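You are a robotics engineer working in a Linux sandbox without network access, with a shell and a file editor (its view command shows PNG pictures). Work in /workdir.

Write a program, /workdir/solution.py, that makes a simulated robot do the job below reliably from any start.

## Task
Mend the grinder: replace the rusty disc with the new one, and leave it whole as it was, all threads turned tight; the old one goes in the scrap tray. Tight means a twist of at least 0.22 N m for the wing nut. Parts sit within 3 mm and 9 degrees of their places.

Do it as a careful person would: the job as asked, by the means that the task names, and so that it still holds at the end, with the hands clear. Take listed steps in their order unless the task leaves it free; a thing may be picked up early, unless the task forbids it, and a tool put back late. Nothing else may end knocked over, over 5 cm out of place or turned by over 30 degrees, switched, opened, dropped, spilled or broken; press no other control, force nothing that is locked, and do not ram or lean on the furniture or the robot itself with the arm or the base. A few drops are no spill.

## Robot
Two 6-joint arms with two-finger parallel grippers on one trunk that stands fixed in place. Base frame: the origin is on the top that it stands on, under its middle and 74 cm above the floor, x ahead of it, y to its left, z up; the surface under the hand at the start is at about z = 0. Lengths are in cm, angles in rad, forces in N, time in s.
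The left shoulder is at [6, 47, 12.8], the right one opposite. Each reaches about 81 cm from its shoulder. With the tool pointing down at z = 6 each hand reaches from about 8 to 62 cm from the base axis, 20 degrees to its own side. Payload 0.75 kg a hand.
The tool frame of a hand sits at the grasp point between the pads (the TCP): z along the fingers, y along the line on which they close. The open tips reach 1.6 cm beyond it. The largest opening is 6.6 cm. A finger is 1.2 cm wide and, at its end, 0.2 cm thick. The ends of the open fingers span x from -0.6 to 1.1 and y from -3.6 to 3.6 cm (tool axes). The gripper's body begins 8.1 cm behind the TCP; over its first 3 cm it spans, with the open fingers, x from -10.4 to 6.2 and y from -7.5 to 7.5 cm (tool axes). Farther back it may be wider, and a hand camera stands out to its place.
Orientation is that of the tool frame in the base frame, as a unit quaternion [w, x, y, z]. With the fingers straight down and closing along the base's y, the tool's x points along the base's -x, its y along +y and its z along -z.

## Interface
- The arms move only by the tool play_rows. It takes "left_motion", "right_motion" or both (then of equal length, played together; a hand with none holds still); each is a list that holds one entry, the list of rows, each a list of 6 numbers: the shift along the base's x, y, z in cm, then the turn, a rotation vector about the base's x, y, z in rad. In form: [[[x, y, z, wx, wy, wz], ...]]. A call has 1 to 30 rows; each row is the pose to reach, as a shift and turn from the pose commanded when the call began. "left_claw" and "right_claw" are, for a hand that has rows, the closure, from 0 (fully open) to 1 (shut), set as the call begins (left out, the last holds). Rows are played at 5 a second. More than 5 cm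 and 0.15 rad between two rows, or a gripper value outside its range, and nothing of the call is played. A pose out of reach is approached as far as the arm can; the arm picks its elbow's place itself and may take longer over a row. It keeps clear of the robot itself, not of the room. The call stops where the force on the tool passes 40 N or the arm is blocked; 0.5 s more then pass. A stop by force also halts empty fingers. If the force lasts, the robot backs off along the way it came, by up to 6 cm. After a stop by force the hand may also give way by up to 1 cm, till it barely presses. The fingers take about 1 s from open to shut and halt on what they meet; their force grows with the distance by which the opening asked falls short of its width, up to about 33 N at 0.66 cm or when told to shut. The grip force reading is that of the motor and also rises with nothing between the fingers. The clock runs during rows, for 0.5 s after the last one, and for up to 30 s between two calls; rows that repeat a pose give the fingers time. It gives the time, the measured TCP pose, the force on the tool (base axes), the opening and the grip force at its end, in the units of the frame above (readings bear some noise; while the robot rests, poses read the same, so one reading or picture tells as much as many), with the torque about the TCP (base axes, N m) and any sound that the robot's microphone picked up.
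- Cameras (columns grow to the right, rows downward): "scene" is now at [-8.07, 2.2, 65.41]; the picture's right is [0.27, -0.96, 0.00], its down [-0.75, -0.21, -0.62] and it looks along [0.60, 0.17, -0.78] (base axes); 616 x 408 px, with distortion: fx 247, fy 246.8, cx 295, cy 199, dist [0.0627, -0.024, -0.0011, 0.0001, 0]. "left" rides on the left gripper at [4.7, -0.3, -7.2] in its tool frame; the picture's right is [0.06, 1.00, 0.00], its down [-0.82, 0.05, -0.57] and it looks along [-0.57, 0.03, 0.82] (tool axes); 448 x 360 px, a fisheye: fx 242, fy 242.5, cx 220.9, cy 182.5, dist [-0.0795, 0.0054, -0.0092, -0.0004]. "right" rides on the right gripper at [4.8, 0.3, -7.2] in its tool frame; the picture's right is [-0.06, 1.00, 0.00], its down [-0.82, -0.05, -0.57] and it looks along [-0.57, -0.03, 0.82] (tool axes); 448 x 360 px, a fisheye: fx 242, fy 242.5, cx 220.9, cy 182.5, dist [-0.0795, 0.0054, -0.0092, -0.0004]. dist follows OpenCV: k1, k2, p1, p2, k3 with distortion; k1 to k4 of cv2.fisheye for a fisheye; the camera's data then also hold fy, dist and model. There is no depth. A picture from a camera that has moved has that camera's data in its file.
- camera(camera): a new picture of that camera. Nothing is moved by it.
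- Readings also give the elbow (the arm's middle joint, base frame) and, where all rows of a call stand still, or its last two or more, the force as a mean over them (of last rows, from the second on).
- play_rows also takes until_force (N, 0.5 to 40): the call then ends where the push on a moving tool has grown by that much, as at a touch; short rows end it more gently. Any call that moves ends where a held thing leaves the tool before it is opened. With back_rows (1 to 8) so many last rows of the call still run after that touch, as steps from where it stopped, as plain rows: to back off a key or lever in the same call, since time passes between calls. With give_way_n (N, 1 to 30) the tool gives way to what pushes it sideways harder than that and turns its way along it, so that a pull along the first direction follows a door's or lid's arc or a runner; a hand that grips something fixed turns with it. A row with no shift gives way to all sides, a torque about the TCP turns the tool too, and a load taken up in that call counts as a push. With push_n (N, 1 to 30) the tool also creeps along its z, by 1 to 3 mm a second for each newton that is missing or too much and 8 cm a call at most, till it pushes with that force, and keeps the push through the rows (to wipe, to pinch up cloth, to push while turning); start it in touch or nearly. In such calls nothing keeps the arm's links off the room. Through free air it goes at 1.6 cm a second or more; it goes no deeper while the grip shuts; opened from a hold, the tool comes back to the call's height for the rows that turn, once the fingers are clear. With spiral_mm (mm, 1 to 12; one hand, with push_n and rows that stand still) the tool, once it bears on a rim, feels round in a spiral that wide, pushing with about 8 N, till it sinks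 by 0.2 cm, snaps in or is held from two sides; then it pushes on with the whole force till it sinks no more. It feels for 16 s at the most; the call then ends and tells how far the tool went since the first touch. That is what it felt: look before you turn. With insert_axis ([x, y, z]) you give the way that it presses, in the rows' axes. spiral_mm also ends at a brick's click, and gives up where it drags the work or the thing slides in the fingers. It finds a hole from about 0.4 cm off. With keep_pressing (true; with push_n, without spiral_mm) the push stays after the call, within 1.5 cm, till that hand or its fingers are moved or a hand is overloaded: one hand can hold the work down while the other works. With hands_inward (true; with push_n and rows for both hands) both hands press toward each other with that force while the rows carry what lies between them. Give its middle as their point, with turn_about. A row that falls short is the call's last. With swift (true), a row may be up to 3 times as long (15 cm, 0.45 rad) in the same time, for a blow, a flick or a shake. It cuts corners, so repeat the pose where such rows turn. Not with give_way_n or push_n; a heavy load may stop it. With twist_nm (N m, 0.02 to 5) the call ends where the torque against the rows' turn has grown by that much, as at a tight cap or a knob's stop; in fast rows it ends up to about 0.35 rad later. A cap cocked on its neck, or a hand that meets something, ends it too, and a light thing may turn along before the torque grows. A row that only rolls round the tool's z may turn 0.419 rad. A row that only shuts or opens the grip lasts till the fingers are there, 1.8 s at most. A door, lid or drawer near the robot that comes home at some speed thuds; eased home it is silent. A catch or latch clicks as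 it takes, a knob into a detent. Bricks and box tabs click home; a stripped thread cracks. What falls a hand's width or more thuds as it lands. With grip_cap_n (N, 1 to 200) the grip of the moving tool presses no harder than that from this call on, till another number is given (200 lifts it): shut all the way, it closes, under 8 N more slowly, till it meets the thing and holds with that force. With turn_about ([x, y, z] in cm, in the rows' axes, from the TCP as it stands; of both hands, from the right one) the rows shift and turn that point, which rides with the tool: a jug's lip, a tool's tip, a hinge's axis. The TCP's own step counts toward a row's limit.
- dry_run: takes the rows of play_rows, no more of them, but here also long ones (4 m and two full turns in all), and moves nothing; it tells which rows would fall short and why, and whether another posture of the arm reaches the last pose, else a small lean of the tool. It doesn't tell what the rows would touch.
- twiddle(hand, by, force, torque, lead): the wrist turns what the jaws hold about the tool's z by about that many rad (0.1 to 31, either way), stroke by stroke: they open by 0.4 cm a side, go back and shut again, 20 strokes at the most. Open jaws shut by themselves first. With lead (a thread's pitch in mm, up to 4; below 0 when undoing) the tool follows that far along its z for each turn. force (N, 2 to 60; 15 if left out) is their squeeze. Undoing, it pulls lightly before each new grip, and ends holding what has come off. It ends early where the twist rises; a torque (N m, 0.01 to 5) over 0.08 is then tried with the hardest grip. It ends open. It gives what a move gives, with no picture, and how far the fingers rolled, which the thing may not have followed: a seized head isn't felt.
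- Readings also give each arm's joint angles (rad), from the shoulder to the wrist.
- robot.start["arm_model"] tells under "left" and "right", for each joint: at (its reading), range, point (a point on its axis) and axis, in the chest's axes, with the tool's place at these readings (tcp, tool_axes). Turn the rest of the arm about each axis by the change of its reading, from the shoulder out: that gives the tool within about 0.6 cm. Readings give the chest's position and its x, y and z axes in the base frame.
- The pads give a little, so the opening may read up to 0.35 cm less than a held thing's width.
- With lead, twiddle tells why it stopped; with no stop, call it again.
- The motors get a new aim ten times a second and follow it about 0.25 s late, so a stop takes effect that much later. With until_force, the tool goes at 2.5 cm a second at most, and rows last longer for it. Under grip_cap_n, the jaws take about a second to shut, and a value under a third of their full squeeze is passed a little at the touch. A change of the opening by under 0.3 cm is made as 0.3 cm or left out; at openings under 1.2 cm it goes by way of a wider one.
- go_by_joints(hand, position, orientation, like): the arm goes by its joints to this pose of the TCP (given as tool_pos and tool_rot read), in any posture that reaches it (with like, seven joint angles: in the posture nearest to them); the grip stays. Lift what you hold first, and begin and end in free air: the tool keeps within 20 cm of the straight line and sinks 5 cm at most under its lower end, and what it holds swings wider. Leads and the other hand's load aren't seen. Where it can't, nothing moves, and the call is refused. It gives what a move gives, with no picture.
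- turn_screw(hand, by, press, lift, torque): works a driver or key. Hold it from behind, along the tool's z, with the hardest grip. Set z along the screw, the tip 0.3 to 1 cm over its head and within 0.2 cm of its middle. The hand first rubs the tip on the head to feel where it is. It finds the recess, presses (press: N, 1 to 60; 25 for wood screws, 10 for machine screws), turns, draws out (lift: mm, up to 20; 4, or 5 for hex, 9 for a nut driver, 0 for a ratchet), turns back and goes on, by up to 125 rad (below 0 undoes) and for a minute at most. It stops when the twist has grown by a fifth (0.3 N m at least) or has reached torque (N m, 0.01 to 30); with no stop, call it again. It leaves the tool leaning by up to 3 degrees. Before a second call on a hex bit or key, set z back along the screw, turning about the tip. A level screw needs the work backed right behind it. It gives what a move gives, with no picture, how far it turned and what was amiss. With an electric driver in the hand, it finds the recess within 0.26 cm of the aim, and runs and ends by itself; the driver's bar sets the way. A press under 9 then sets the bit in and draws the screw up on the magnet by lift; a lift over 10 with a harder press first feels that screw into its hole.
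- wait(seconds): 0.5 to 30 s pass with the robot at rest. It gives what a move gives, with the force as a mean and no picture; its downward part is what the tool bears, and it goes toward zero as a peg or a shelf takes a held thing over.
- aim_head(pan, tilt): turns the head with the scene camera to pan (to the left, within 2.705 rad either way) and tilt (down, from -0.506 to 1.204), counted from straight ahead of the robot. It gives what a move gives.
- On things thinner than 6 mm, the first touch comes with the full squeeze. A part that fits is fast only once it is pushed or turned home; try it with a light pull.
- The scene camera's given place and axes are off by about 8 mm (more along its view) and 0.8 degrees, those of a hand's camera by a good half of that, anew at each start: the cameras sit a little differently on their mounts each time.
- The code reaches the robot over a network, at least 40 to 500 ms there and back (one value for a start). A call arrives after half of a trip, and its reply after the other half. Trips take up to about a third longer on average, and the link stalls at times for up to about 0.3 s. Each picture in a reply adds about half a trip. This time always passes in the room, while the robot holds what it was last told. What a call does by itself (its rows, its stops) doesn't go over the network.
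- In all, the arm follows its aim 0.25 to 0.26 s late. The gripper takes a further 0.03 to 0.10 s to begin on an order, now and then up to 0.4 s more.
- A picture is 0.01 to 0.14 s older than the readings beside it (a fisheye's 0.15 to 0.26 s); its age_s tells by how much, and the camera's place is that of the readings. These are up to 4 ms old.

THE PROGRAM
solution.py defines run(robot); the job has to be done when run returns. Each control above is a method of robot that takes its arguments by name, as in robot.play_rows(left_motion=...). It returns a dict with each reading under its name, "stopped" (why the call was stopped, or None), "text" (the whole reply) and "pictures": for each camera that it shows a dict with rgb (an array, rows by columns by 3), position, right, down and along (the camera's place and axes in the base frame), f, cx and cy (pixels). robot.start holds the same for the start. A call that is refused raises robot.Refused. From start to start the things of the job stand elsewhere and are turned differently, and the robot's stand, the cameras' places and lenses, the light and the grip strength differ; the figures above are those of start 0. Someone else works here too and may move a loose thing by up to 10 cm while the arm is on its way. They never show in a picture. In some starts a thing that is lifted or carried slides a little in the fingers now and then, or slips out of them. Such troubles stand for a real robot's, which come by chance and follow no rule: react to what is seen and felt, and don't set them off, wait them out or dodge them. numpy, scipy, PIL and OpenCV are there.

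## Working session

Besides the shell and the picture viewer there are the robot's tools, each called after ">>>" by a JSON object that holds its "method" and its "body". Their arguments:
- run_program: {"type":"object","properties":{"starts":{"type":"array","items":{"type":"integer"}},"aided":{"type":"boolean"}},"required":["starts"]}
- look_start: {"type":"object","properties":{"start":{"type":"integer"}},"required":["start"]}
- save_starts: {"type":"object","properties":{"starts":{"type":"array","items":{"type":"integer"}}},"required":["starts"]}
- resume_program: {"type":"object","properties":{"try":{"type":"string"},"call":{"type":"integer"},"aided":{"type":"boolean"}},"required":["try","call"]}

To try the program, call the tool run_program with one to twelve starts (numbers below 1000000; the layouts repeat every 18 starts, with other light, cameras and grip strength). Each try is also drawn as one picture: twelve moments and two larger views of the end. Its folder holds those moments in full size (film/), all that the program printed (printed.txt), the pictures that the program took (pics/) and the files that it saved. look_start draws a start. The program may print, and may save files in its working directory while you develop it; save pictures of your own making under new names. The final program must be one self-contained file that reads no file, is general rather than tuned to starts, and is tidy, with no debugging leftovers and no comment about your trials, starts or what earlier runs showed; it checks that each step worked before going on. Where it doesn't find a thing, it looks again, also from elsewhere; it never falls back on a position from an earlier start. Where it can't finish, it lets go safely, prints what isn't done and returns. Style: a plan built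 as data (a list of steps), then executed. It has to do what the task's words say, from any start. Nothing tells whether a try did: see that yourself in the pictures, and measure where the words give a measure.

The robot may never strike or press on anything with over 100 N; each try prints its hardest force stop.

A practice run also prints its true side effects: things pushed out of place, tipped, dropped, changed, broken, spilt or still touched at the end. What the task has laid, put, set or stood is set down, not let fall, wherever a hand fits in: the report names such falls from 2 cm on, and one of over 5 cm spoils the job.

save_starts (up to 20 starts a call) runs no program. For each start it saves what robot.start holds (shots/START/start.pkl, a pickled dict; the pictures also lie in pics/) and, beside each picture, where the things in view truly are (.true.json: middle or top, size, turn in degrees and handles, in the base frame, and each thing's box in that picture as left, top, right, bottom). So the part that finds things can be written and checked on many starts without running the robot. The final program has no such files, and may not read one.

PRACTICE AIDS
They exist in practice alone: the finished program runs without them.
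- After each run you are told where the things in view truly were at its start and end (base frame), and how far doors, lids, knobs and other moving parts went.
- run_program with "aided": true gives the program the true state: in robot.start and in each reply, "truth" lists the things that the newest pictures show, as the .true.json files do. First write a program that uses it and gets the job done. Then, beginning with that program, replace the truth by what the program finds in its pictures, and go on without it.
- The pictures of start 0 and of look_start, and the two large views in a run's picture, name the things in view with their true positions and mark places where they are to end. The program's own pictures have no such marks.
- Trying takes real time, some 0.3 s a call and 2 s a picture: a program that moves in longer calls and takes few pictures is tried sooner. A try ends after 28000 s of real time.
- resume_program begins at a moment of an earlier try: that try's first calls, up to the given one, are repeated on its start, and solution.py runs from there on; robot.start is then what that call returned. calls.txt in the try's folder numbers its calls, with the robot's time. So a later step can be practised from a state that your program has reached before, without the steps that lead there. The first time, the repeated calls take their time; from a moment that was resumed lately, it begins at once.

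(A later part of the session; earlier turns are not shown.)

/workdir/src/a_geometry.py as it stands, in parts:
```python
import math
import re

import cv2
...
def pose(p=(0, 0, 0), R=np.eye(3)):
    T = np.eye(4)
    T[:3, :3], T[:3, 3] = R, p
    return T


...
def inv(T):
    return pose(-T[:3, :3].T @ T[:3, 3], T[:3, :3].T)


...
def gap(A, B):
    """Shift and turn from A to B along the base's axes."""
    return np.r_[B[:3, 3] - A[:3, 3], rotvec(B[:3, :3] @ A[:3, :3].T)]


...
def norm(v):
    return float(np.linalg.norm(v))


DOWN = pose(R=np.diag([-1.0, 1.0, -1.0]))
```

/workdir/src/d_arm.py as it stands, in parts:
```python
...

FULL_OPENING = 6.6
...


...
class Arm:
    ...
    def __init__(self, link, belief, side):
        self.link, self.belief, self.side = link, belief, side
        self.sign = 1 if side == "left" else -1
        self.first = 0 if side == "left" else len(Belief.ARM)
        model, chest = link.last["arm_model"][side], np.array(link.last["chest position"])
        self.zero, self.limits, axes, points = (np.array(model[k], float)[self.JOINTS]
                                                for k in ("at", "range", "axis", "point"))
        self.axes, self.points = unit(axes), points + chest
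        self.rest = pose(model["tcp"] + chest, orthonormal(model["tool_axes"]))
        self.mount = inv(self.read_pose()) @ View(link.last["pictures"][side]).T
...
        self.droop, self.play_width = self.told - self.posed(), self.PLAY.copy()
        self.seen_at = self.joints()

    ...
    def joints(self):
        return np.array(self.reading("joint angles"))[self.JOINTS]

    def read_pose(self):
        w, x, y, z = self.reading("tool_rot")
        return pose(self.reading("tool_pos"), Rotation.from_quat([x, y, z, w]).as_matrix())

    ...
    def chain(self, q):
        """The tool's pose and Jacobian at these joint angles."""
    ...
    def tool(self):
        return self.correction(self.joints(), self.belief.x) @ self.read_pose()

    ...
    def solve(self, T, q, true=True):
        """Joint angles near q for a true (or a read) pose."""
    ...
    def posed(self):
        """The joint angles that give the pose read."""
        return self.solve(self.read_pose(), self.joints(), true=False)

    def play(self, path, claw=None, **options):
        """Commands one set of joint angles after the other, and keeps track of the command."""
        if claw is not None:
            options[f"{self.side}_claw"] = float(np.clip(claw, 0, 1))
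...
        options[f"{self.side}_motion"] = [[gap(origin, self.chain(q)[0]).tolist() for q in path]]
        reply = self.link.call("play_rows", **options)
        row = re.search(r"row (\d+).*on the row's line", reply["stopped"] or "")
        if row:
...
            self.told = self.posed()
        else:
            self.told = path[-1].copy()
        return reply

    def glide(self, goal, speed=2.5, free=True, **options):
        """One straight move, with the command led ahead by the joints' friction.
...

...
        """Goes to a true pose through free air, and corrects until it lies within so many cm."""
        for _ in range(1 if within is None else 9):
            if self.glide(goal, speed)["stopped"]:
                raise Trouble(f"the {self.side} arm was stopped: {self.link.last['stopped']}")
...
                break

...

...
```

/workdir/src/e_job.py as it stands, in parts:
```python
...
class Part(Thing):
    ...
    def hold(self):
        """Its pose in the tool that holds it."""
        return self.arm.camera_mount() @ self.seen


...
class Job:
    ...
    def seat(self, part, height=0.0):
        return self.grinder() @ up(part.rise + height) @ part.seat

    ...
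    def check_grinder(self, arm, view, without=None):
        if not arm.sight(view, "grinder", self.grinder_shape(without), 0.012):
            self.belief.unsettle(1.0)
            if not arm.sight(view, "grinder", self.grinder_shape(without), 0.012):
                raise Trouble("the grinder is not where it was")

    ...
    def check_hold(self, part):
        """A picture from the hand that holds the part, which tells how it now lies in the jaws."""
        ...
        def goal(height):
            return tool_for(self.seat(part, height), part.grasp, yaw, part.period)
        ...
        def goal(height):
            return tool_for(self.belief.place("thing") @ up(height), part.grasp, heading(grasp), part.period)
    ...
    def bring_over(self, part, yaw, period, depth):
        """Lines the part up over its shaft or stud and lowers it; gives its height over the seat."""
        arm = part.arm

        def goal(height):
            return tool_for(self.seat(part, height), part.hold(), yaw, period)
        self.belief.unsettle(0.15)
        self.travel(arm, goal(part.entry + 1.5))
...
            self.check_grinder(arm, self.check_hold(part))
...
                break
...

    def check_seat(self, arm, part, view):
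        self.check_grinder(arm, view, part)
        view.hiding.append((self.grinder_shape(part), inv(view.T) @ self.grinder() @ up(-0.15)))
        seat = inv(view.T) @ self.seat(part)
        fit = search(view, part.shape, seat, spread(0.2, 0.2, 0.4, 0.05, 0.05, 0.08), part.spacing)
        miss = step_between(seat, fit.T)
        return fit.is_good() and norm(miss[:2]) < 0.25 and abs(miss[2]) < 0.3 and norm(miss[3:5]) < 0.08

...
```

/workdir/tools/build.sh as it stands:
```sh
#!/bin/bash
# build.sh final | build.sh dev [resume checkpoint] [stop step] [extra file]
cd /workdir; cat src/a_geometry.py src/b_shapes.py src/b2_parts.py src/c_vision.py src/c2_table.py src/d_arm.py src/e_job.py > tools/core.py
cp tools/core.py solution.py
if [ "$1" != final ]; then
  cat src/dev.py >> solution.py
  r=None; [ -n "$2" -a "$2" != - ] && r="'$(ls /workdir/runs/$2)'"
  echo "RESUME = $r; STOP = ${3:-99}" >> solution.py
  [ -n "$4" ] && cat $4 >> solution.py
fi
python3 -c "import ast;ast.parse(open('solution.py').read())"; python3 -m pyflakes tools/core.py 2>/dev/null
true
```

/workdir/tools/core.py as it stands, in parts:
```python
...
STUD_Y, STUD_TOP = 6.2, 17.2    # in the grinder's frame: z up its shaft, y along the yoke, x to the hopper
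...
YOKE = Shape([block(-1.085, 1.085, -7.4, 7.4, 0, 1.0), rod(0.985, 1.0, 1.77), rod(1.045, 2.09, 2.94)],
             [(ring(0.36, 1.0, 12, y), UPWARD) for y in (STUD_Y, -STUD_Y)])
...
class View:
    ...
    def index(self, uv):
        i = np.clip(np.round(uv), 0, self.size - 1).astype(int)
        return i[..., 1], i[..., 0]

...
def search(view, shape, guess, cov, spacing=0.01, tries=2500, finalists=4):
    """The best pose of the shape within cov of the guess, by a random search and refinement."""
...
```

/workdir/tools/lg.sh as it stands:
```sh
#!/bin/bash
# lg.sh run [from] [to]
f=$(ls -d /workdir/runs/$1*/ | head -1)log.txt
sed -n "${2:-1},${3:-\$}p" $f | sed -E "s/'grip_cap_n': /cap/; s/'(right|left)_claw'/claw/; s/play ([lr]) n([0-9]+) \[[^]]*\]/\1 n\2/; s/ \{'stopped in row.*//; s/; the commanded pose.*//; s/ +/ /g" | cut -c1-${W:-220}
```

```bash
cd /workdir && python3 - <<'EOF'
import re
p='src/d_arm.py'; s=open(p).read()
s=s.replace('''        self.told = self.solve(pose(self.read_pose()[:3, 3] + [0, 0, 0.7], DOWN[:3, :3]), self.joints(), true=False)
''','''        self.told = self.solve(pose(self.read_pose()[:3, 3], DOWN[:3, :3]), self.joints(), true=False)
''')
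s=s.replace('''        origin, before = self.chain(self.told)[0], self.posed()
''','''        origin = self.chain(self.told)[0]
''')
s=s.replace('''        if "now the measured one" in reply["text"] or "out of reach" in reply["text"]:
            self.told = self.posed()
        elif reply["stopped"]:
            way = path[-1] - self.told
            self.told = self.told + way * np.clip((self.posed() - before) @ way / (way @ way + 1e-9), 0, 1)
        else:
''','''        row = re.search(r"row (\\d+).*on the row's line", reply["stopped"] or "")
        if row:
            before, after = [self.told, *path][min(int(row[1]), len(path)) - 1:][:2]
            J = self.chain(after)[1]
            way = J @ (after - before)
            self.told = before + (after - before) * (way @ J @ (self.posed() - before)) / (way @ way + 1e-6)
        elif reply["stopped"] or "out of reach" in reply["text"]:
            self.told = self.posed()
        else:
''')
s=s.replace('''    def move(self, goal, within=None, speed=2.5):''','''    def move(self, goal, within=None, speed=2.5, weights=EVENLY):''')
s=s.replace('''            if within is None or self.off(goal) < within:''','''            if within is None or self.off(goal, weights) < within:''')
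s=s.replace('''    def off(self, goal):
        return norm(gap(self.tool(), goal) * [1, 1, 0.8, 6, 6, 6])''','''    def off(self, goal, weights=EVENLY):
        return norm(gap(self.tool(), goal) * weights)''')
s=s.replace('''FULL_OPENING = 6.6
''','''FULL_OPENING = 6.6
EVENLY = (1, 1, 0.7, 4, 4, 4)       # how much each shift and turn counts toward a miss
''')
open(p,'w').write(s)
p='src/a_geometry.py'; s=open(p).read()
s=s.replace("import math\n","import math\nimport re\n")
open(p,'w').write(s)
p='src/e_job.py'; s=open(p).read()
old=s[s.index("        for height, within in ((0.6, 0.15), (0.25, 0.07)):"):s.index("    def check_seat")]
new='''        for height, within in ((0.7, 0.15), (0.35, 0.06)):
            self.check_grinder(arm, self.check_hold(part))
            arm.move(goal(part.entry + height), within, 0.5, (1, 1, 0.2, 2.5, 2.5, STUD_Y if part.shape is YOKE else 1))
        for height in (*np.arange(part.entry - 0.9, depth + 0.3, -1), depth):
            arm.glide(goal(height), 0.2, free=False)
            reached = (inv(self.seat(part)) @ arm.tool() @ part.hold())[2, 3]
            if reached > height + 0.55:
                break
        return reached

'''
s=s.replace(old,new)
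open(p,'w').write(s)
EOF
grep -n "twist\|measured one" runs/0*/log.txt | grep -i "stopped" | cut -c1-400 | head -8
cat > src/x5.py <<'EOF'
_restore = restore
def restore(robot, path):
    job, k = _restore(robot, path)
    for a in job.arms.values():
        q = a.told; d = np.linalg.solve(a.chain(q)[1], [0, 0, 1, 0, 0, 0])
        a.play([q + d * 0.2 * i for i in range(1, 15)], until_force=0.5)
        a.droop = d * 0.3
    return job, k
EOF
tools/build.sh dev 020_start0/cp_243.pkl 99 src/x5.py
```

```text
runs/009_start0/log.txt:52:#36 t75 play r n9 [0.01 0.02 0.06 0.53 0.92 2.96]  -> [23.95 -5.94 19.00] lean 21.5 hd 23 F [1.40 4.00 4.50] Tz -0.02 op 0.0 gf 25.5 stopped in row 6 (right hand): the held thing left the tool; the commanded pose is now the measured one {'stopped in row 6 (right hand)': 'the held thing left the tool; the commanded pose is now the measured one'}
runs/012_start0/log.txt:123:#86 t175 play r n6 [0.13 0.30 3.36 0.01 -0.01 0.01]  -> [23.54 -4.87 23.62] lean 2.5 hd 89 F [-0.90 -0.10 -2.20] Tz 0.0 op 0.0 gf 25.9 stopped in row 4 (right hand): the held thing left the tool; the commanded pose is now the measured one {'stopped in row 4 (right hand)': 'the held thing left the tool; the commanded pose is now the measured one'}
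runs/014_start0/log.txt:74:#56 t122 play r n5 [-0.24 -0.57 -5.28 -0.13 0.05 -0.00]  -> [23.33 -5.78 18.01] lean 2.1 hd 89 F [0.50 -1.37 24.17] Tz -0.05 op 1.22 gf 33.4 stopped in row 5 (right hand): the force on the tool passed its limit at 40 N (the readings are from after the stop); the commanded pose is now the measured one {'stops so far': '1, the hardest at 40 N', 'stopped in row 5 (right han
runs/016_start0/log.txt:212:#176 t404 play r n11 [0.01 0.02 0.00 -0.11 0.09 -3.14] {'twist_nm': 0.2} -> [23.22 -5.58 18.63] lean 0.6 hd -108 F [-1.10 -2.20 -0.70] Tz -0.01 op 0.0 gf 25.3 stopped in row 3 (right hand): the held thing left the tool; the commanded pose is now the measured one {'right hand out of reach, approached as far as the arm can': 'row 2 (row 2: joint 6 at its end (1 is at the 
runs/017_start0/log.txt:163:#116 t244 play l n11 [-0.01 -0.01 0.00 0.02 -0.12 -3.14]  -> [23.05 6.94 18.52] lean 0.7 hd -4 F [0.20 -1.00 -0.40] Tz -0.03 op 0.0 gf 25.7 stopped in row 6 (left hand): the held thing left the tool; the commanded pose is now the measured one 
runs/017_start0/log.txt:171:#123 t257 play l n11 [-0.01 -0.01 0.00 0.06 -0.08 -3.14]  -> [22.94 6.84 18.70] lean 0.5 hd 53 F [-0.20 0.00 0.40] Tz -0.03 op 0.0 gf 17.2 stopped in row 3 (left hand): the held thing left the tool; the commanded pose is now the measured one 
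runs/017_start0/log.txt:177:#128 t265 play l n11 [-0.01 -0.01 0.00 0.05 -0.08 -3.14]  -> [22.82 7.03 18.55] lean 0.5 hd 53 F [-0.70 0.00 -0.70] Tz -0.01 op 0.0 gf 24.4 stopped in row 3 (left hand): the held thing left the tool; the commanded pose is now the measured one 
runs/017_start0/log.txt:344:#257 t526 play r n1 [0.00 0.00 0.00 0.00 0.00 0.00] {'grip_cap_n': 200, 'right_claw': 0.29} -> [12.32 -25.98 1.75] lean 2.2 hd 1 F [-0.70 -9.45 13.17] Tz -0.01 op 2.78 gf 0.1 stopped in row 1 (right hand): the force on the tool passed its limit at 61 N (the readings are from after the stop); the commanded pose is now the measured one 
```

>>> {"method": "resume_program", "body": {"try": "020_start0", "call": 243, "aided": true}}

```text
start 0: the program ran to its end; ended at 1216 s after 343 calls; force stops 0; side effects: none; picture: runs/023_start0/film.png
truly, at the start (base frame, cm): new disc middle [23.4, -28.4, 1.9], turned 97.0 degrees; brass collar middle [22.8, 1.0, 14.7], turned -90.0 degrees; red yoke middle [22.8, 1.0, 16.8], turned -90.0 degrees; wing nut middle [22.8, 7.2, 17.3], turned -90.0 degrees; wing nut middle [22.8, -5.2, 17.3], turned -90.0 degrees; rusty disc middle [22.8, 1.0, 13.2], turned -90.0 degrees; mill scrap top [28.2, 25.4, 0.4], turned -57.0 degrees; masa grinder middle [20.0, 1.0, 8.6], turned -90.0 degrees; spares board middle [28.9, -25.1, 0.5], turned -88.0 degrees; scrap tray middle [28.2, 25.4, 1.1], turned -57.0 degrees
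truly, at the end (base frame, cm): new disc middle [22.8, 1.0, 13.2], turned 180.0 degrees; brass collar middle [22.8, 1.0, 14.7], turned -112.0 degrees; red yoke middle [22.8, 1.0, 16.8], turned -89.0 degrees; wing nut middle [22.8, 7.2, 17.3], turned 139.0 degrees; wing nut middle [22.9, -5.2, 17.3], turned -171.0 degrees; rusty disc middle [28.9, 25.4, 1.4], turned 1.0 degrees; mill scrap top [28.2, 25.4, 0.4], turned -57.0 degrees; scrap tray middle [28.2, 25.4, 1.1], turned -57.0 degrees; spares board middle [28.9, -25.1, 0.5], turned -88.0 degrees; masa grinder middle [20.0, 1.0, 8.6], turned -90.0 degrees; masa grinder leaflet middle [56.8, 38.2, 13.3], turned -83.0 degrees; pink t-shirt middle [58.6, -37.6, 3.3], its own corners (two of the hem, then the upper outer ends) [[49.3, -39.8, 0.6], [57.9, -41.7, 0.2], [66.4, -44.7, 0.2], [54.7, -28.3, 0.1]], the middle of its top edge [67.5, -34.1, 1.5], 22% lying open
fit brass collar: the brass collar does not go down on to its seat
fit brass collar: the brass collar does not go down on to its seat
done 1216.4
```

```bash
cd /workdir; W=230 tools/lg.sh 023 | grep -n "" | sed -n 1,175p
```

```text
1:#244 t524 l n14 {'until_force': 0.5} -> [29.37 25.12 7.05] lean 0.7 hd 1 F [0.30 -0.20 0.10] Tz -0.01 op 4.51 gf 0.0 stopped in row 3 (left hand): the force on the tool changed by as much as was asked
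2:#245 t525 r n14 {'until_force': 0.5} -> [21.90 -28.04 26.49] lean 1.1 hd -0 F [-0.30 -0.50 -0.50] Tz -0.02 op 4.42 gf 0.0 stopped in row 2 (right hand): the force on the tool changed by as much as was asked
3:>>> fit new disc
4:> pick_up new disc
5:> find new disc
6:#246 camera scene
7: fit joined score 0.65 n 462 strain 2.2 step [0.19 -0.30 -1.16 -0.32 -0.26 0.53] sd [0.09 0.05 0.15 0.27 0.29 0.24] [22.89 0.44 -1.21] lean 0.4 hd 0
8:> travel 
9:#247 t529 l n12 -> [28.86 26.49 23.50] lean 3.7 hd 0 F [1.60 -1.20 2.10] Tz 0.01 op 4.51 gf 0.1 
10:#248 t531 l n8 -> [21.22 28.84 25.88] lean 3.1 hd -0 F [-1.90 1.90 -3.10] Tz 0.02 op 4.51 gf 0.1 
11:> travel 
12:#249 t533 r n7 -> [23.07 -28.99 23.20] lean 1.9 hd 0 F [2.10 1.30 0.60] Tz 0.0 op 4.42 gf 0.0 
13:#250 t536 r n12 -> [22.98 -29.11 8.10] lean 1.1 hd -0 F [0.30 -0.40 -0.10] Tz 0.0 op 4.42 gf 0.0 
14:#251 camera right
15: best DISC score 0.65 n 610 strain 2.9 step [0.31 0.02 0.64 -0.75 0.19 53.95] sd [0.01 0.01 0.02 0.25 0.29 0.14] [23.56 -28.51 0.64] lean 0.7 hd 97
16: fit DISC score 0.65 n 611 strain 0.8 step [0.00 0.00 0.64 -0.54 0.49 0.01] sd [0.01 0.01 0.02 0.25 0.29 0.14] [23.56 -28.51 0.64] lean 0.7 hd 97
17:#252 t539 r n1 {cap200, claw: 0.32} -> [22.94 -29.13 8.06] lean 1.1 hd -0 F [-0.09 -0.51 -0.75] Tz 0.01 op 4.42 gf 0.0 
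18:> travel 
19:#253 t541 r n7 -> [23.78 -28.56 6.13] lean 0.9 hd 7 F [0.80 1.60 -1.50] Tz 0.0 op 4.42 gf 0.0 
20:#254 camera right
21: fit DISC score 0.64 n 669 strain 0.9 step [0.02 0.04 0.07 0.20 -0.07 -0.06] sd [0.01 0.01 0.01 0.18 0.22 0.10] [23.48 -28.54 0.65] lean 0.5 hd 96
22:#255 t544 r n7 -> [23.76 -28.58 4.55] lean 0.8 hd 6 F [1.10 1.90 -2.00] Tz 0.0 op 4.42 gf 0.0 
23:#256 camera right
24: fit DISC score 0.60 n 743 strain 1.1 step [0.05 -0.02 0.04 0.11 -0.25 0.02] sd [0.00 0.01 0.01 0.14 0.18 0.09] [23.56 -28.47 0.68] lean 0.4 hd 97
25:#257 t547 r n7 -> [23.92 -28.35 3.33] lean 0.5 hd 7 F [-0.30 0.20 -0.90] Tz -0.07 op 4.42 gf 0.1 
26:#258 t548 r n5 -> [23.92 -28.36 3.33] lean 0.5 hd 7 F [0.70 0.40 -1.00] Tz -0.03 op 4.42 gf 0.1 
27:#259 t550 r n5 -> [23.91 -28.37 3.33] lean 0.5 hd 6 F [0.00 -0.40 -0.40] Tz -0.02 op 4.42 gf 0.1 
28:#260 t552 r n5 -> [23.89 -28.40 3.33] lean 0.5 hd 7 F [1.90 1.80 -1.90] Tz -0.04 op 4.42 gf 0.2 
29:> take new disc 
30:#261 t553 r n1 {cap30, claw: 1.0} -> [23.88 -28.40 3.31] lean 0.4 hd 7 F [1.02 1.51 -0.36] Tz 0.0 op 2.72 gf 32.9 
31:#262 t557 r n12 {'until_force': 18} -> [23.70 -28.58 6.13] lean 0.5 hd 7 F [0.00 -0.20 -2.70] Tz -0.02 op 2.72 gf 33.4 
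32:< take None [([23.2, -28.5, 4.7], 97.0, 0)] [([20.0, 1.0, 8.6], -90.0, 0)]
33:> bring_over new disc 
34:> travel 
35:#263 t560 r n12 -> [23.67 -28.48 22.86] lean 0.6 hd 7 F [0.40 0.60 -3.20] Tz -0.01 op 2.72 gf 33.2 
36:#264 t564 r n17 -> [22.86 1.32 22.35] lean 0.3 hd 90 F [-0.60 -2.00 -4.30] Tz 0.02 op 2.72 gf 32.4 
37:#265 t566 r n7 -> [22.89 1.23 18.12] lean 0.8 hd 90 F [-0.30 1.30 -4.60] Tz 0.0 op 2.72 gf 33.1 
38:#266 camera right
39: fit DISC score 0.68 n 684 strain 0.2 step [0.02 0.01 0.03 0.31 -0.39 0.25] sd [0.00 0.00 0.01 0.13 0.16 0.11] [22.83 0.88 15.51] lean 1.1 hd 180
40: fit joined score 0.60 n 467 strain 0.3 step [0.08 0.07 -0.03 -0.05 0.04 0.26] sd [0.01 0.02 0.01 0.15 0.07 0.06] [22.81 0.83 -0.11] lean 0.1 hd -0
41:#267 t569 r n6 -> [22.73 1.22 18.58] lean 0.8 hd 90 F [0.20 3.70 -2.00] Tz -0.04 op 2.72 gf 32.3 
42:#268 camera right
43: fit DISC score 0.67 n 686 strain 0.0 step [-0.00 0.00 -0.01 -0.03 0.04 0.87] sd [0.00 0.00 0.01 0.13 0.16 0.11] [22.70 0.93 15.91] lean 0.6 hd -179
44: fit joined score 0.60 n 438 strain 0.2 step [0.00 0.03 -0.00 0.00 0.02 0.00] sd [0.01 0.02 0.01 0.15 0.07 0.06] [22.81 0.85 -0.08] lean 0.1 hd -0
45:#269 t572 r n6 -> [22.84 1.31 18.13] lean 1.0 hd 89 F [0.30 1.80 -2.60] Tz -0.01 op 2.72 gf 32.8 
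46:#270 t574 r n5 -> [22.76 1.05 18.26] lean 0.3 hd 89 F [-0.50 -1.80 -3.60] Tz -0.02 op 2.72 gf 33.4 
47:#271 t575 r n5 -> [22.82 1.12 18.34] lean 0.5 hd 89 F [-1.90 -3.10 -4.30] Tz -0.02 op 2.72 gf 33.0 
48:#272 t577 r n5 -> [22.87 1.25 18.09] lean 0.9 hd 89 F [-1.40 -0.10 -4.40] Tz -0.03 op 2.72 gf 33.3 
49:#273 t579 r n5 -> [22.82 1.23 18.02] lean 0.6 hd 89 F [1.80 5.30 0.30] Tz -0.02 op 2.72 gf 32.9 
50:#274 t582 r n11 -> [22.82 1.21 16.74] lean 0.3 hd 89 F [-0.10 -0.20 -3.70] Tz 0.03 op 2.72 gf 33.3 
51:#275 t585 r n9 -> [22.81 1.21 15.80] lean 0.2 hd 89 F [-1.00 -2.20 -6.40] Tz 0.02 op 2.72 gf 32.8 
52:#276 t587 r n10 -> [22.80 1.20 14.73] lean 0.2 hd 89 F [-0.10 -0.70 -5.30] Tz 0.02 op 2.72 gf 32.7 
53:#277 t590 r n7 -> [22.83 1.25 14.68] lean 0.5 hd 89 F [1.70 3.60 1.30] Tz 0.05 op 2.72 gf 32.7 
54:< bring_over -0.07606069856186615 [([22.8, 1.0, 13.2], 180.0, 0)] [([20.0, 1.0, 8.6], -90.0, 0)]
55:> let_go new disc
56:#278 t591 r n5 -> [22.83 1.26 14.69] lean 0.5 hd 89 F [0.02 -0.09 -2.80] Tz 0.0 op 2.72 gf 32.8 
57:#279 t593 r n1 {cap200, claw: 0.32} -> [22.81 1.27 14.71] lean 0.5 hd 89 F [0.24 0.71 -1.24] Tz -0.03 op 4.51 gf 0.1 
58:#280 t595 r n8 -> [22.84 1.26 18.65] lean 1.1 hd 89 F [-0.20 -0.10 -1.50] Tz 0.0 op 4.51 gf 0.1 
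59:#281 camera right
60:< let_go [([22.8, 1.0, 13.2], 180.0, 0)] [([20.0, 1.0, 8.6], -90.0, 0)]
61:> check_seat new disc 
62: fit joined score 0.54 n 801 strain 0.5 step [-0.02 0.00 -0.00 0.07 0.00 -0.03] sd [0.01 0.02 0.01 0.08 0.05 0.05] [22.79 0.84 -0.08] lean 0.1 hd -0
63: fit DISC score 0.67 n 590 strain 0.8 step [0.01 0.11 -0.20 0.38 1.26 -0.07] sd [0.01 0.01 0.02 0.25 0.27 0.11] [22.82 0.93 11.91] lean 1.3 hd -0
64:< check_seat True [([22.8, 1.0, 13.2], 180.0, 0)] [([20.0, 1.0, 8.6], -90.0, 0)]
65:=== checkpoint after step 9 call 281
66:>>> fit brass collar
67:> pick_up brass collar
68:> find brass collar
69:> travel 
70:#282 t598 r n7 -> [22.87 1.24 23.12] lean 1.2 hd 89 F [1.40 1.80 0.80] Tz 0.01 op 4.51 gf 0.0 
71:#283 t602 r n18 -> [30.96 -14.09 23.24] lean 1.2 hd -0 F [0.40 0.60 0.60] Tz 0.02 op 4.51 gf 0.2 
72:#284 t606 r n12 -> [30.89 -14.30 8.07] lean 0.3 hd 0 F [0.10 -0.30 -0.90] Tz -0.03 op 4.51 gf 0.0 
73:#285 camera right
74: best COLLAR score 0.88 n 191 strain 0.2 step [0.01 0.03 -0.03 -0.10 -0.12 3.40] sd [0.02 0.02 0.07 0.83 0.91 3.38] [30.98 -14.19 -0.12] lean 0.2 hd -85
75: fit COLLAR score 0.88 n 191 strain 0.0 step [0.00 -0.00 -0.02 -0.15 -0.24 1.15] sd [0.02 0.03 0.07 1.03 1.22 3.56] [30.98 -14.20 -0.12] lean 0.3 hd -84
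76:#286 t607 r n1 {cap200, claw: 0.33} -> [30.89 -14.27 8.08] lean 0.2 hd 0 F [0.34 -0.06 -0.57] Tz -0.04 op 4.51 gf 0.0 
77:> travel 
78:#287 t610 r n7 -> [31.27 -14.11 4.85] lean 0.1 hd 0 F [1.70 2.30 0.70] Tz 0.01 op 4.51 gf 0.1 
79:#288 camera right
80: fit COLLAR score 0.83 n 237 strain 0.2 step [-0.02 -0.03 0.03 0.02 -0.10 -0.81] sd [0.01 0.02 0.04 0.72 0.92 2.48] [30.94 -14.18 -0.09] lean 0.2 hd -85
81:#289 t612 r n7 -> [31.12 -14.32 3.06] lean 0.3 hd -0 F [1.30 0.60 -1.10] Tz -0.05 op 4.51 gf 0.1 
82:#290 t614 r n5 -> [31.28 -14.24 3.06] lean 0.1 hd -0 F [1.80 0.10 0.40] Tz 0.04 op 4.51 gf 0.1 
83:#291 camera right
84: fit COLLAR score 0.79 n 281 strain 0.3 step [-0.01 0.02 -0.03 -0.07 -0.22 -0.34] sd [0.01 0.01 0.03 0.54 0.67 1.90] [30.98 -14.17 -0.13] lean 0.3 hd -85
85:#292 t617 r n7 -> [31.27 -14.35 1.87] lean 0.3 hd 0 F [-2.20 -1.50 -1.00] Tz 0.02 op 4.51 gf 0.1 
86:#293 t619 r n5 -> [31.41 -14.04 1.85] lean 0.7 hd 0 F [1.00 1.40 -0.60] Tz -0.05 op 4.51 gf 0.1 
87:#294 t620 r n5 -> [31.28 -14.19 1.86] lean 0.2 hd -1 F [0.30 0.10 -0.90] Tz 0.01 op 4.51 gf 0.0 
88:> take brass collar 
89:#295 t622 r n1 {cap30, claw: 1.0} -> [31.29 -14.19 1.87] lean 0.2 hd -0 F [-0.03 0.05 -0.36] Tz -0.02 op 2.4 gf 32.9 
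90:#296 t625 r n12 {'until_force': 18} -> [31.20 -14.31 4.91] lean 0.1 hd -0 F [-2.20 -2.30 -1.40] Tz 0.0 op 2.4 gf 33.3 
91:< take None [([30.8, -14.2, 3.5], 158.0, 0)] [([20.0, 1.0, 8.6], -90.0, 0)]
92:> bring_over brass collar 
93:> travel 
94:#297 t629 r n13 -> [31.18 -14.13 22.83] lean 0.6 hd -0 F [2.50 2.40 0.60] Tz 0.0 op 2.4 gf 33.0 
95:#298 t633 r n19 -> [22.80 1.25 23.15] lean 1.3 hd 90 F [0.90 2.90 1.30] Tz 0.0 op 2.4 gf 33.2 
96:#299 t636 r n7 -> [22.94 1.30 17.93] lean 0.4 hd 90 F [-0.80 -1.20 -1.50] Tz -0.02 op 2.4 gf 32.4 
97:#300 camera right
98: fit COLLAR score 0.71 n 253 strain 0.3 step [-0.00 -0.02 0.02 -0.66 0.06 1.04] sd [0.01 0.02 0.03 0.51 0.70 1.96] [22.90 0.94 15.98] lean 0.7 hd 6
99: fit joined score 0.59 n 824 strain 0.6 step [-0.01 -0.01 -0.02 -0.12 0.13 0.02] sd [0.01 0.02 0.01 0.09 0.06 0.05] [22.79 0.81 -0.11] lean 0.2 hd -0
100:#301 t638 r n6 -> [22.87 1.16 17.76] lean 1.0 hd 90 F [-0.50 0.00 -1.00] Tz -0.03 op 2.4 gf 33.1 
101:#302 camera right
102: fit COLLAR score 0.73 n 251 strain 0.1 step [0.00 -0.00 -0.01 -0.19 -0.17 1.15] sd [0.01 0.02 0.03 0.51 0.68 1.95] [22.80 0.86 15.77] lean 0.3 hd 8
103: fit joined score 0.59 n 848 strain 0.2 step [-0.02 0.02 0.01 0.06 0.05 -0.02] sd [0.01 0.02 0.01 0.09 0.05 0.05] [22.81 0.87 -0.08] lean 0.1 hd -0
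104:#303 t641 r n5 -> [22.92 1.16 17.54] lean 1.2 hd 90 F [1.50 4.80 0.90] Tz 0.03 op 2.4 gf 33.5 
105:#304 t643 r n5 -> [22.90 1.14 17.13] lean 1.0 hd 90 F [-0.90 0.20 -1.40] Tz -0.01 op 2.4 gf 31.9 
106:#305 t644 r n5 -> [22.84 1.04 17.34] lean 1.0 hd 90 F [1.30 0.20 -0.60] Tz 0.03 op 2.4 gf 33.1 
107:#306 t646 r n5 -> [22.84 1.05 17.37] lean 1.0 hd 90 F [-0.20 -0.90 -1.40] Tz -0.01 op 2.4 gf 32.4 
108:#307 t648 r n5 -> [22.82 1.14 17.39] lean 0.9 hd 90 F [-0.60 0.50 -0.30] Tz 0.02 op 2.4 gf 32.9 
109:#308 t651 r n11 -> [22.86 1.29 16.85] lean 2.0 hd 90 F [0.80 1.10 6.50] Tz -0.01 op 2.4 gf 33.3 
110:< bring_over 0.7568959440524838 [([22.8, 1.1, 15.4], -112.0, 2)] [([20.0, 1.0, 8.6], -90.0, 0)]
111:!!! fit brass collar: the brass collar does not go down on to its seat
112:> recover 
113:#309 t652 r n1 {cap30, claw: 1.0} -> [22.86 1.28 16.84] lean 2.0 hd 90 F [1.11 1.83 6.25] Tz -0.01 op 2.4 gf 33.0 
114:#310 t655 r n11 -> [22.87 1.19 21.16] lean 2.4 hd 91 F [-0.70 -2.00 -0.80] Tz -0.02 op 2.4 gf 33.1 
115:> bring_over brass collar 
116:> travel 
117:#311 t657 r n7 -> [22.89 1.33 18.08] lean 1.1 hd 90 F [0.70 -0.50 -1.40] Tz -0.02 op 2.4 gf 33.8 
118:#312 camera right
119: fit COLLAR score 0.68 n 253 strain 0.2 step [0.00 -0.02 0.03 -0.44 0.20 0.93] sd [0.01 0.02 0.03 0.51 0.70 1.97] [22.83 1.02 16.15] lean 0.7 hd 9
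120: fit joined score 0.60 n 808 strain 0.4 step [-0.00 0.00 -0.01 -0.07 0.06 0.03] sd [0.01 0.02 0.01 0.09 0.05 0.05] [22.82 0.85 -0.09] lean 0.1 hd -0
121:#313 t660 r n6 -> [22.88 1.27 17.72] lean 1.8 hd 90 F [2.30 6.10 1.00] Tz 0.01 op 2.4 gf 33.3 
122:#314 camera right
123: fit COLLAR score 0.75 n 251 strain 0.1 step [0.01 0.01 -0.02 0.17 -0.48 -0.40] sd [0.01 0.02 0.02 0.49 0.67 1.93] [22.85 0.97 15.74] lean 0.5 hd 8
124: fit joined score 0.59 n 841 strain 0.2 step [0.01 -0.02 -0.00 -0.03 0.02 -0.02] sd [0.01 0.02 0.01 0.09 0.05 0.05] [22.85 0.84 -0.09] lean 0.1 hd -0
125:#315 t662 r n5 -> [22.80 1.14 17.29] lean 1.6 hd 90 F [-1.70 -1.90 -2.00] Tz -0.05 op 2.4 gf 33.0 
126:#316 t664 r n5 -> [22.77 1.05 17.46] lean 1.4 hd 90 F [-1.20 -3.10 -2.60] Tz 0.0 op 2.4 gf 32.9 
127:#317 t666 r n5 -> [22.82 1.16 17.16] lean 1.5 hd 90 F [-1.00 -1.90 -3.00] Tz 0.0 op 2.4 gf 33.2 
128:#318 t668 r n5 -> [22.93 1.19 17.42] lean 1.7 hd 90 F [1.30 2.80 0.60] Tz 0.0 op 2.4 gf 32.7 
129:#319 t671 r n11 -> [22.89 1.14 16.65] lean 2.0 hd 90 F [-0.40 -1.80 -1.80] Tz -0.03 op 2.4 gf 32.8 
130:< bring_over 0.5641531504574426 [([22.8, 1.0, 15.2], -112.0, 2)] [([20.0, 1.0, 8.6], -90.0, 0)]
131:!!! fit brass collar: the brass collar does not go down on to its seat
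132:> recover 
133:#320 t672 r n1 {cap30, claw: 1.0} -> [22.89 1.14 16.65] lean 2.0 hd 90 F [-0.44 -2.50 -1.04] Tz 0.01 op 2.4 gf 32.7 
134:#321 t675 r n11 -> [22.94 1.12 20.74] lean 2.0 hd 90 F [1.40 2.40 0.50] Tz 0.04 op 2.4 gf 32.9 
135:> bring_over brass collar 
136:> travel 
137:#322 t677 r n6 -> [22.85 1.13 18.40] lean 1.4 hd 90 F [0.10 -0.60 -0.70] Tz -0.02 op 2.4 gf 33.0 
138:#323 camera right
139: fit COLLAR score 0.63 n 253 strain 0.1 step [-0.01 0.00 0.00 0.30 0.40 0.29] sd [0.01 0.02 0.03 0.52 0.72 1.99] [22.82 0.82 16.41] lean 0.8 hd 9
140: fit joined score 0.60 n 820 strain 0.8 step [0.00 0.00 -0.01 0.14 0.00 -0.05] sd [0.01 0.02 0.01 0.09 0.05 0.05] [22.86 0.86 -0.09] lean 0.2 hd -0
141:#324 t680 r n6 -> [22.98 1.25 17.81] lean 1.4 hd 90 F [1.60 4.00 1.10] Tz 0.02 op 2.4 gf 33.0 
142:#325 t681 r n5 -> [22.85 1.13 17.60] lean 1.0 hd 90 F [0.60 2.30 0.00] Tz 0.05 op 2.4 gf 33.4 
143:#326 camera right
144: fit COLLAR score 0.77 n 252 strain 0.0 step [-0.00 0.01 -0.02 -0.08 0.05 -0.47] sd [0.01 0.02 0.02 0.49 0.66 1.93] [22.79 0.83 15.61] lean 0.2 hd 8
145: fit joined score 0.59 n 858 strain 0.4 step [-0.04 0.02 0.01 0.05 0.01 0.03] sd [0.01 0.02 0.01 0.08 0.05 0.05] [22.81 0.85 -0.08] lean 0.1 hd -0
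146:#327 t684 r n5 -> [22.90 1.23 17.49] lean 1.3 hd 90 F [2.30 5.20 2.10] Tz 0.02 op 2.4 gf 33.1 
147:#328 t686 r n5 -> [22.87 1.17 17.25] lean 1.1 hd 90 F [1.10 1.30 -1.10] Tz -0.01 op 2.4 gf 32.4 
148:#329 t688 r n10 -> [22.85 1.17 16.32] lean 1.4 hd 90 F [2.70 6.10 2.40] Tz 0.01 op 2.4 gf 33.4 
149:#330 t691 r n8 -> [22.84 1.17 16.15] lean 2.0 hd 90 F [0.40 -1.30 1.80] Tz -0.01 op 2.4 gf 32.8 
150:< bring_over 0.04930469248668712 [([22.8, 1.0, 14.7], -112.0, 1)] [([20.0, 1.0, 8.6], -90.0, 0)]
151:> let_go brass collar
152:#331 t693 r n5 -> [22.83 1.14 16.17] lean 1.9 hd 90 F [-0.77 -1.65 -1.90] Tz -0.02 op 2.4 gf 33.2 
153:#332 t694 r n1 {cap200, claw: 0.33} -> [22.82 1.09 16.19] lean 1.8 hd 90 F [-0.55 -1.76 -1.64] Tz 0.04 op 4.42 gf 0.1 
154:#333 t696 r n8 -> [22.79 0.99 19.76] lean 1.7 hd 90 F [-1.30 -4.90 -2.60] Tz 0.01 op 4.42 gf 0.1 
155:#334 camera right
156:< let_go [([22.8, 1.0, 14.7], -112.0, 0)] [([20.0, 1.0, 8.6], -90.0, 0)]
157:> check_seat brass collar 
158: fit joined score 0.56 n 1048 strain 1.4 step [0.03 0.01 -0.01 0.16 -0.06 -0.02] sd [0.01 0.02 0.01 0.08 0.06 0.05] [22.86 0.84 -0.10] lean 0.2 hd -0
159: fit COLLAR score 0.80 n 213 strain 1.0 step [0.00 0.01 0.05 -0.82 -2.61 0.79] sd [0.02 0.03 0.05 1.02 1.20 2.55] [22.84 0.82 14.16] lean 2.7 hd 1
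160:< check_seat True [([22.8, 1.0, 14.7], -112.0, 0)] [([20.0, 1.0, 8.6], -90.0, 0)]
161:=== checkpoint after step 10 call 334
162:>>> fit red yoke
163:> pick_up red yoke
164:> find red yoke
165:> travel 
166:#335 t699 r n7 -> [22.77 1.00 23.17] lean 1.8 hd 90 F [-2.50 -6.00 -4.00] Tz -0.03 op 4.42 gf 0.0 
167:#336 t704 r n18 -> [21.81 -27.96 26.80] lean 0.5 hd -0 F [-1.50 -0.20 -0.60] Tz 0.0 op 4.42 gf 0.0 
168:> travel 
169:#337 t707 l n13 -> [9.22 22.43 22.83] lean 2.5 hd 0 F [-0.10 -0.20 -1.80] Tz -0.02 op 4.51 gf 0.1 
170:#338 t710 l n11 -> [9.92 22.51 8.25] lean 0.8 hd -0 F [-1.00 1.00 -1.50] Tz -0.01 op 4.51 gf 0.0 
171:#339 camera left
172: best YOKE score 0.52 n 411 strain 0.1 step [-0.01 -0.09 -0.06 0.16 0.32 -0.12] sd [0.01 0.01 0.03 0.22 0.42 0.08] [10.12 21.94 0.04] lean 0.4 hd 90
173: fit YOKE score 0.52 n 411 strain 0.0 step [-0.00 -0.00 -0.06 0.15 0.36 -0.01] sd [0.01 0.01 0.03 0.22 0.45 0.08] [10.12 21.94 0.04] lean 0.4 hd 90
174:#340 t713 l n1 {cap200, claw: 0.4} -> [9.89 22.44 8.30] lean 0.5 hd -0 F [0.65 -0.38 -1.18] Tz 0.01 op 3.9 gf 0.0 
175:> travel 
```

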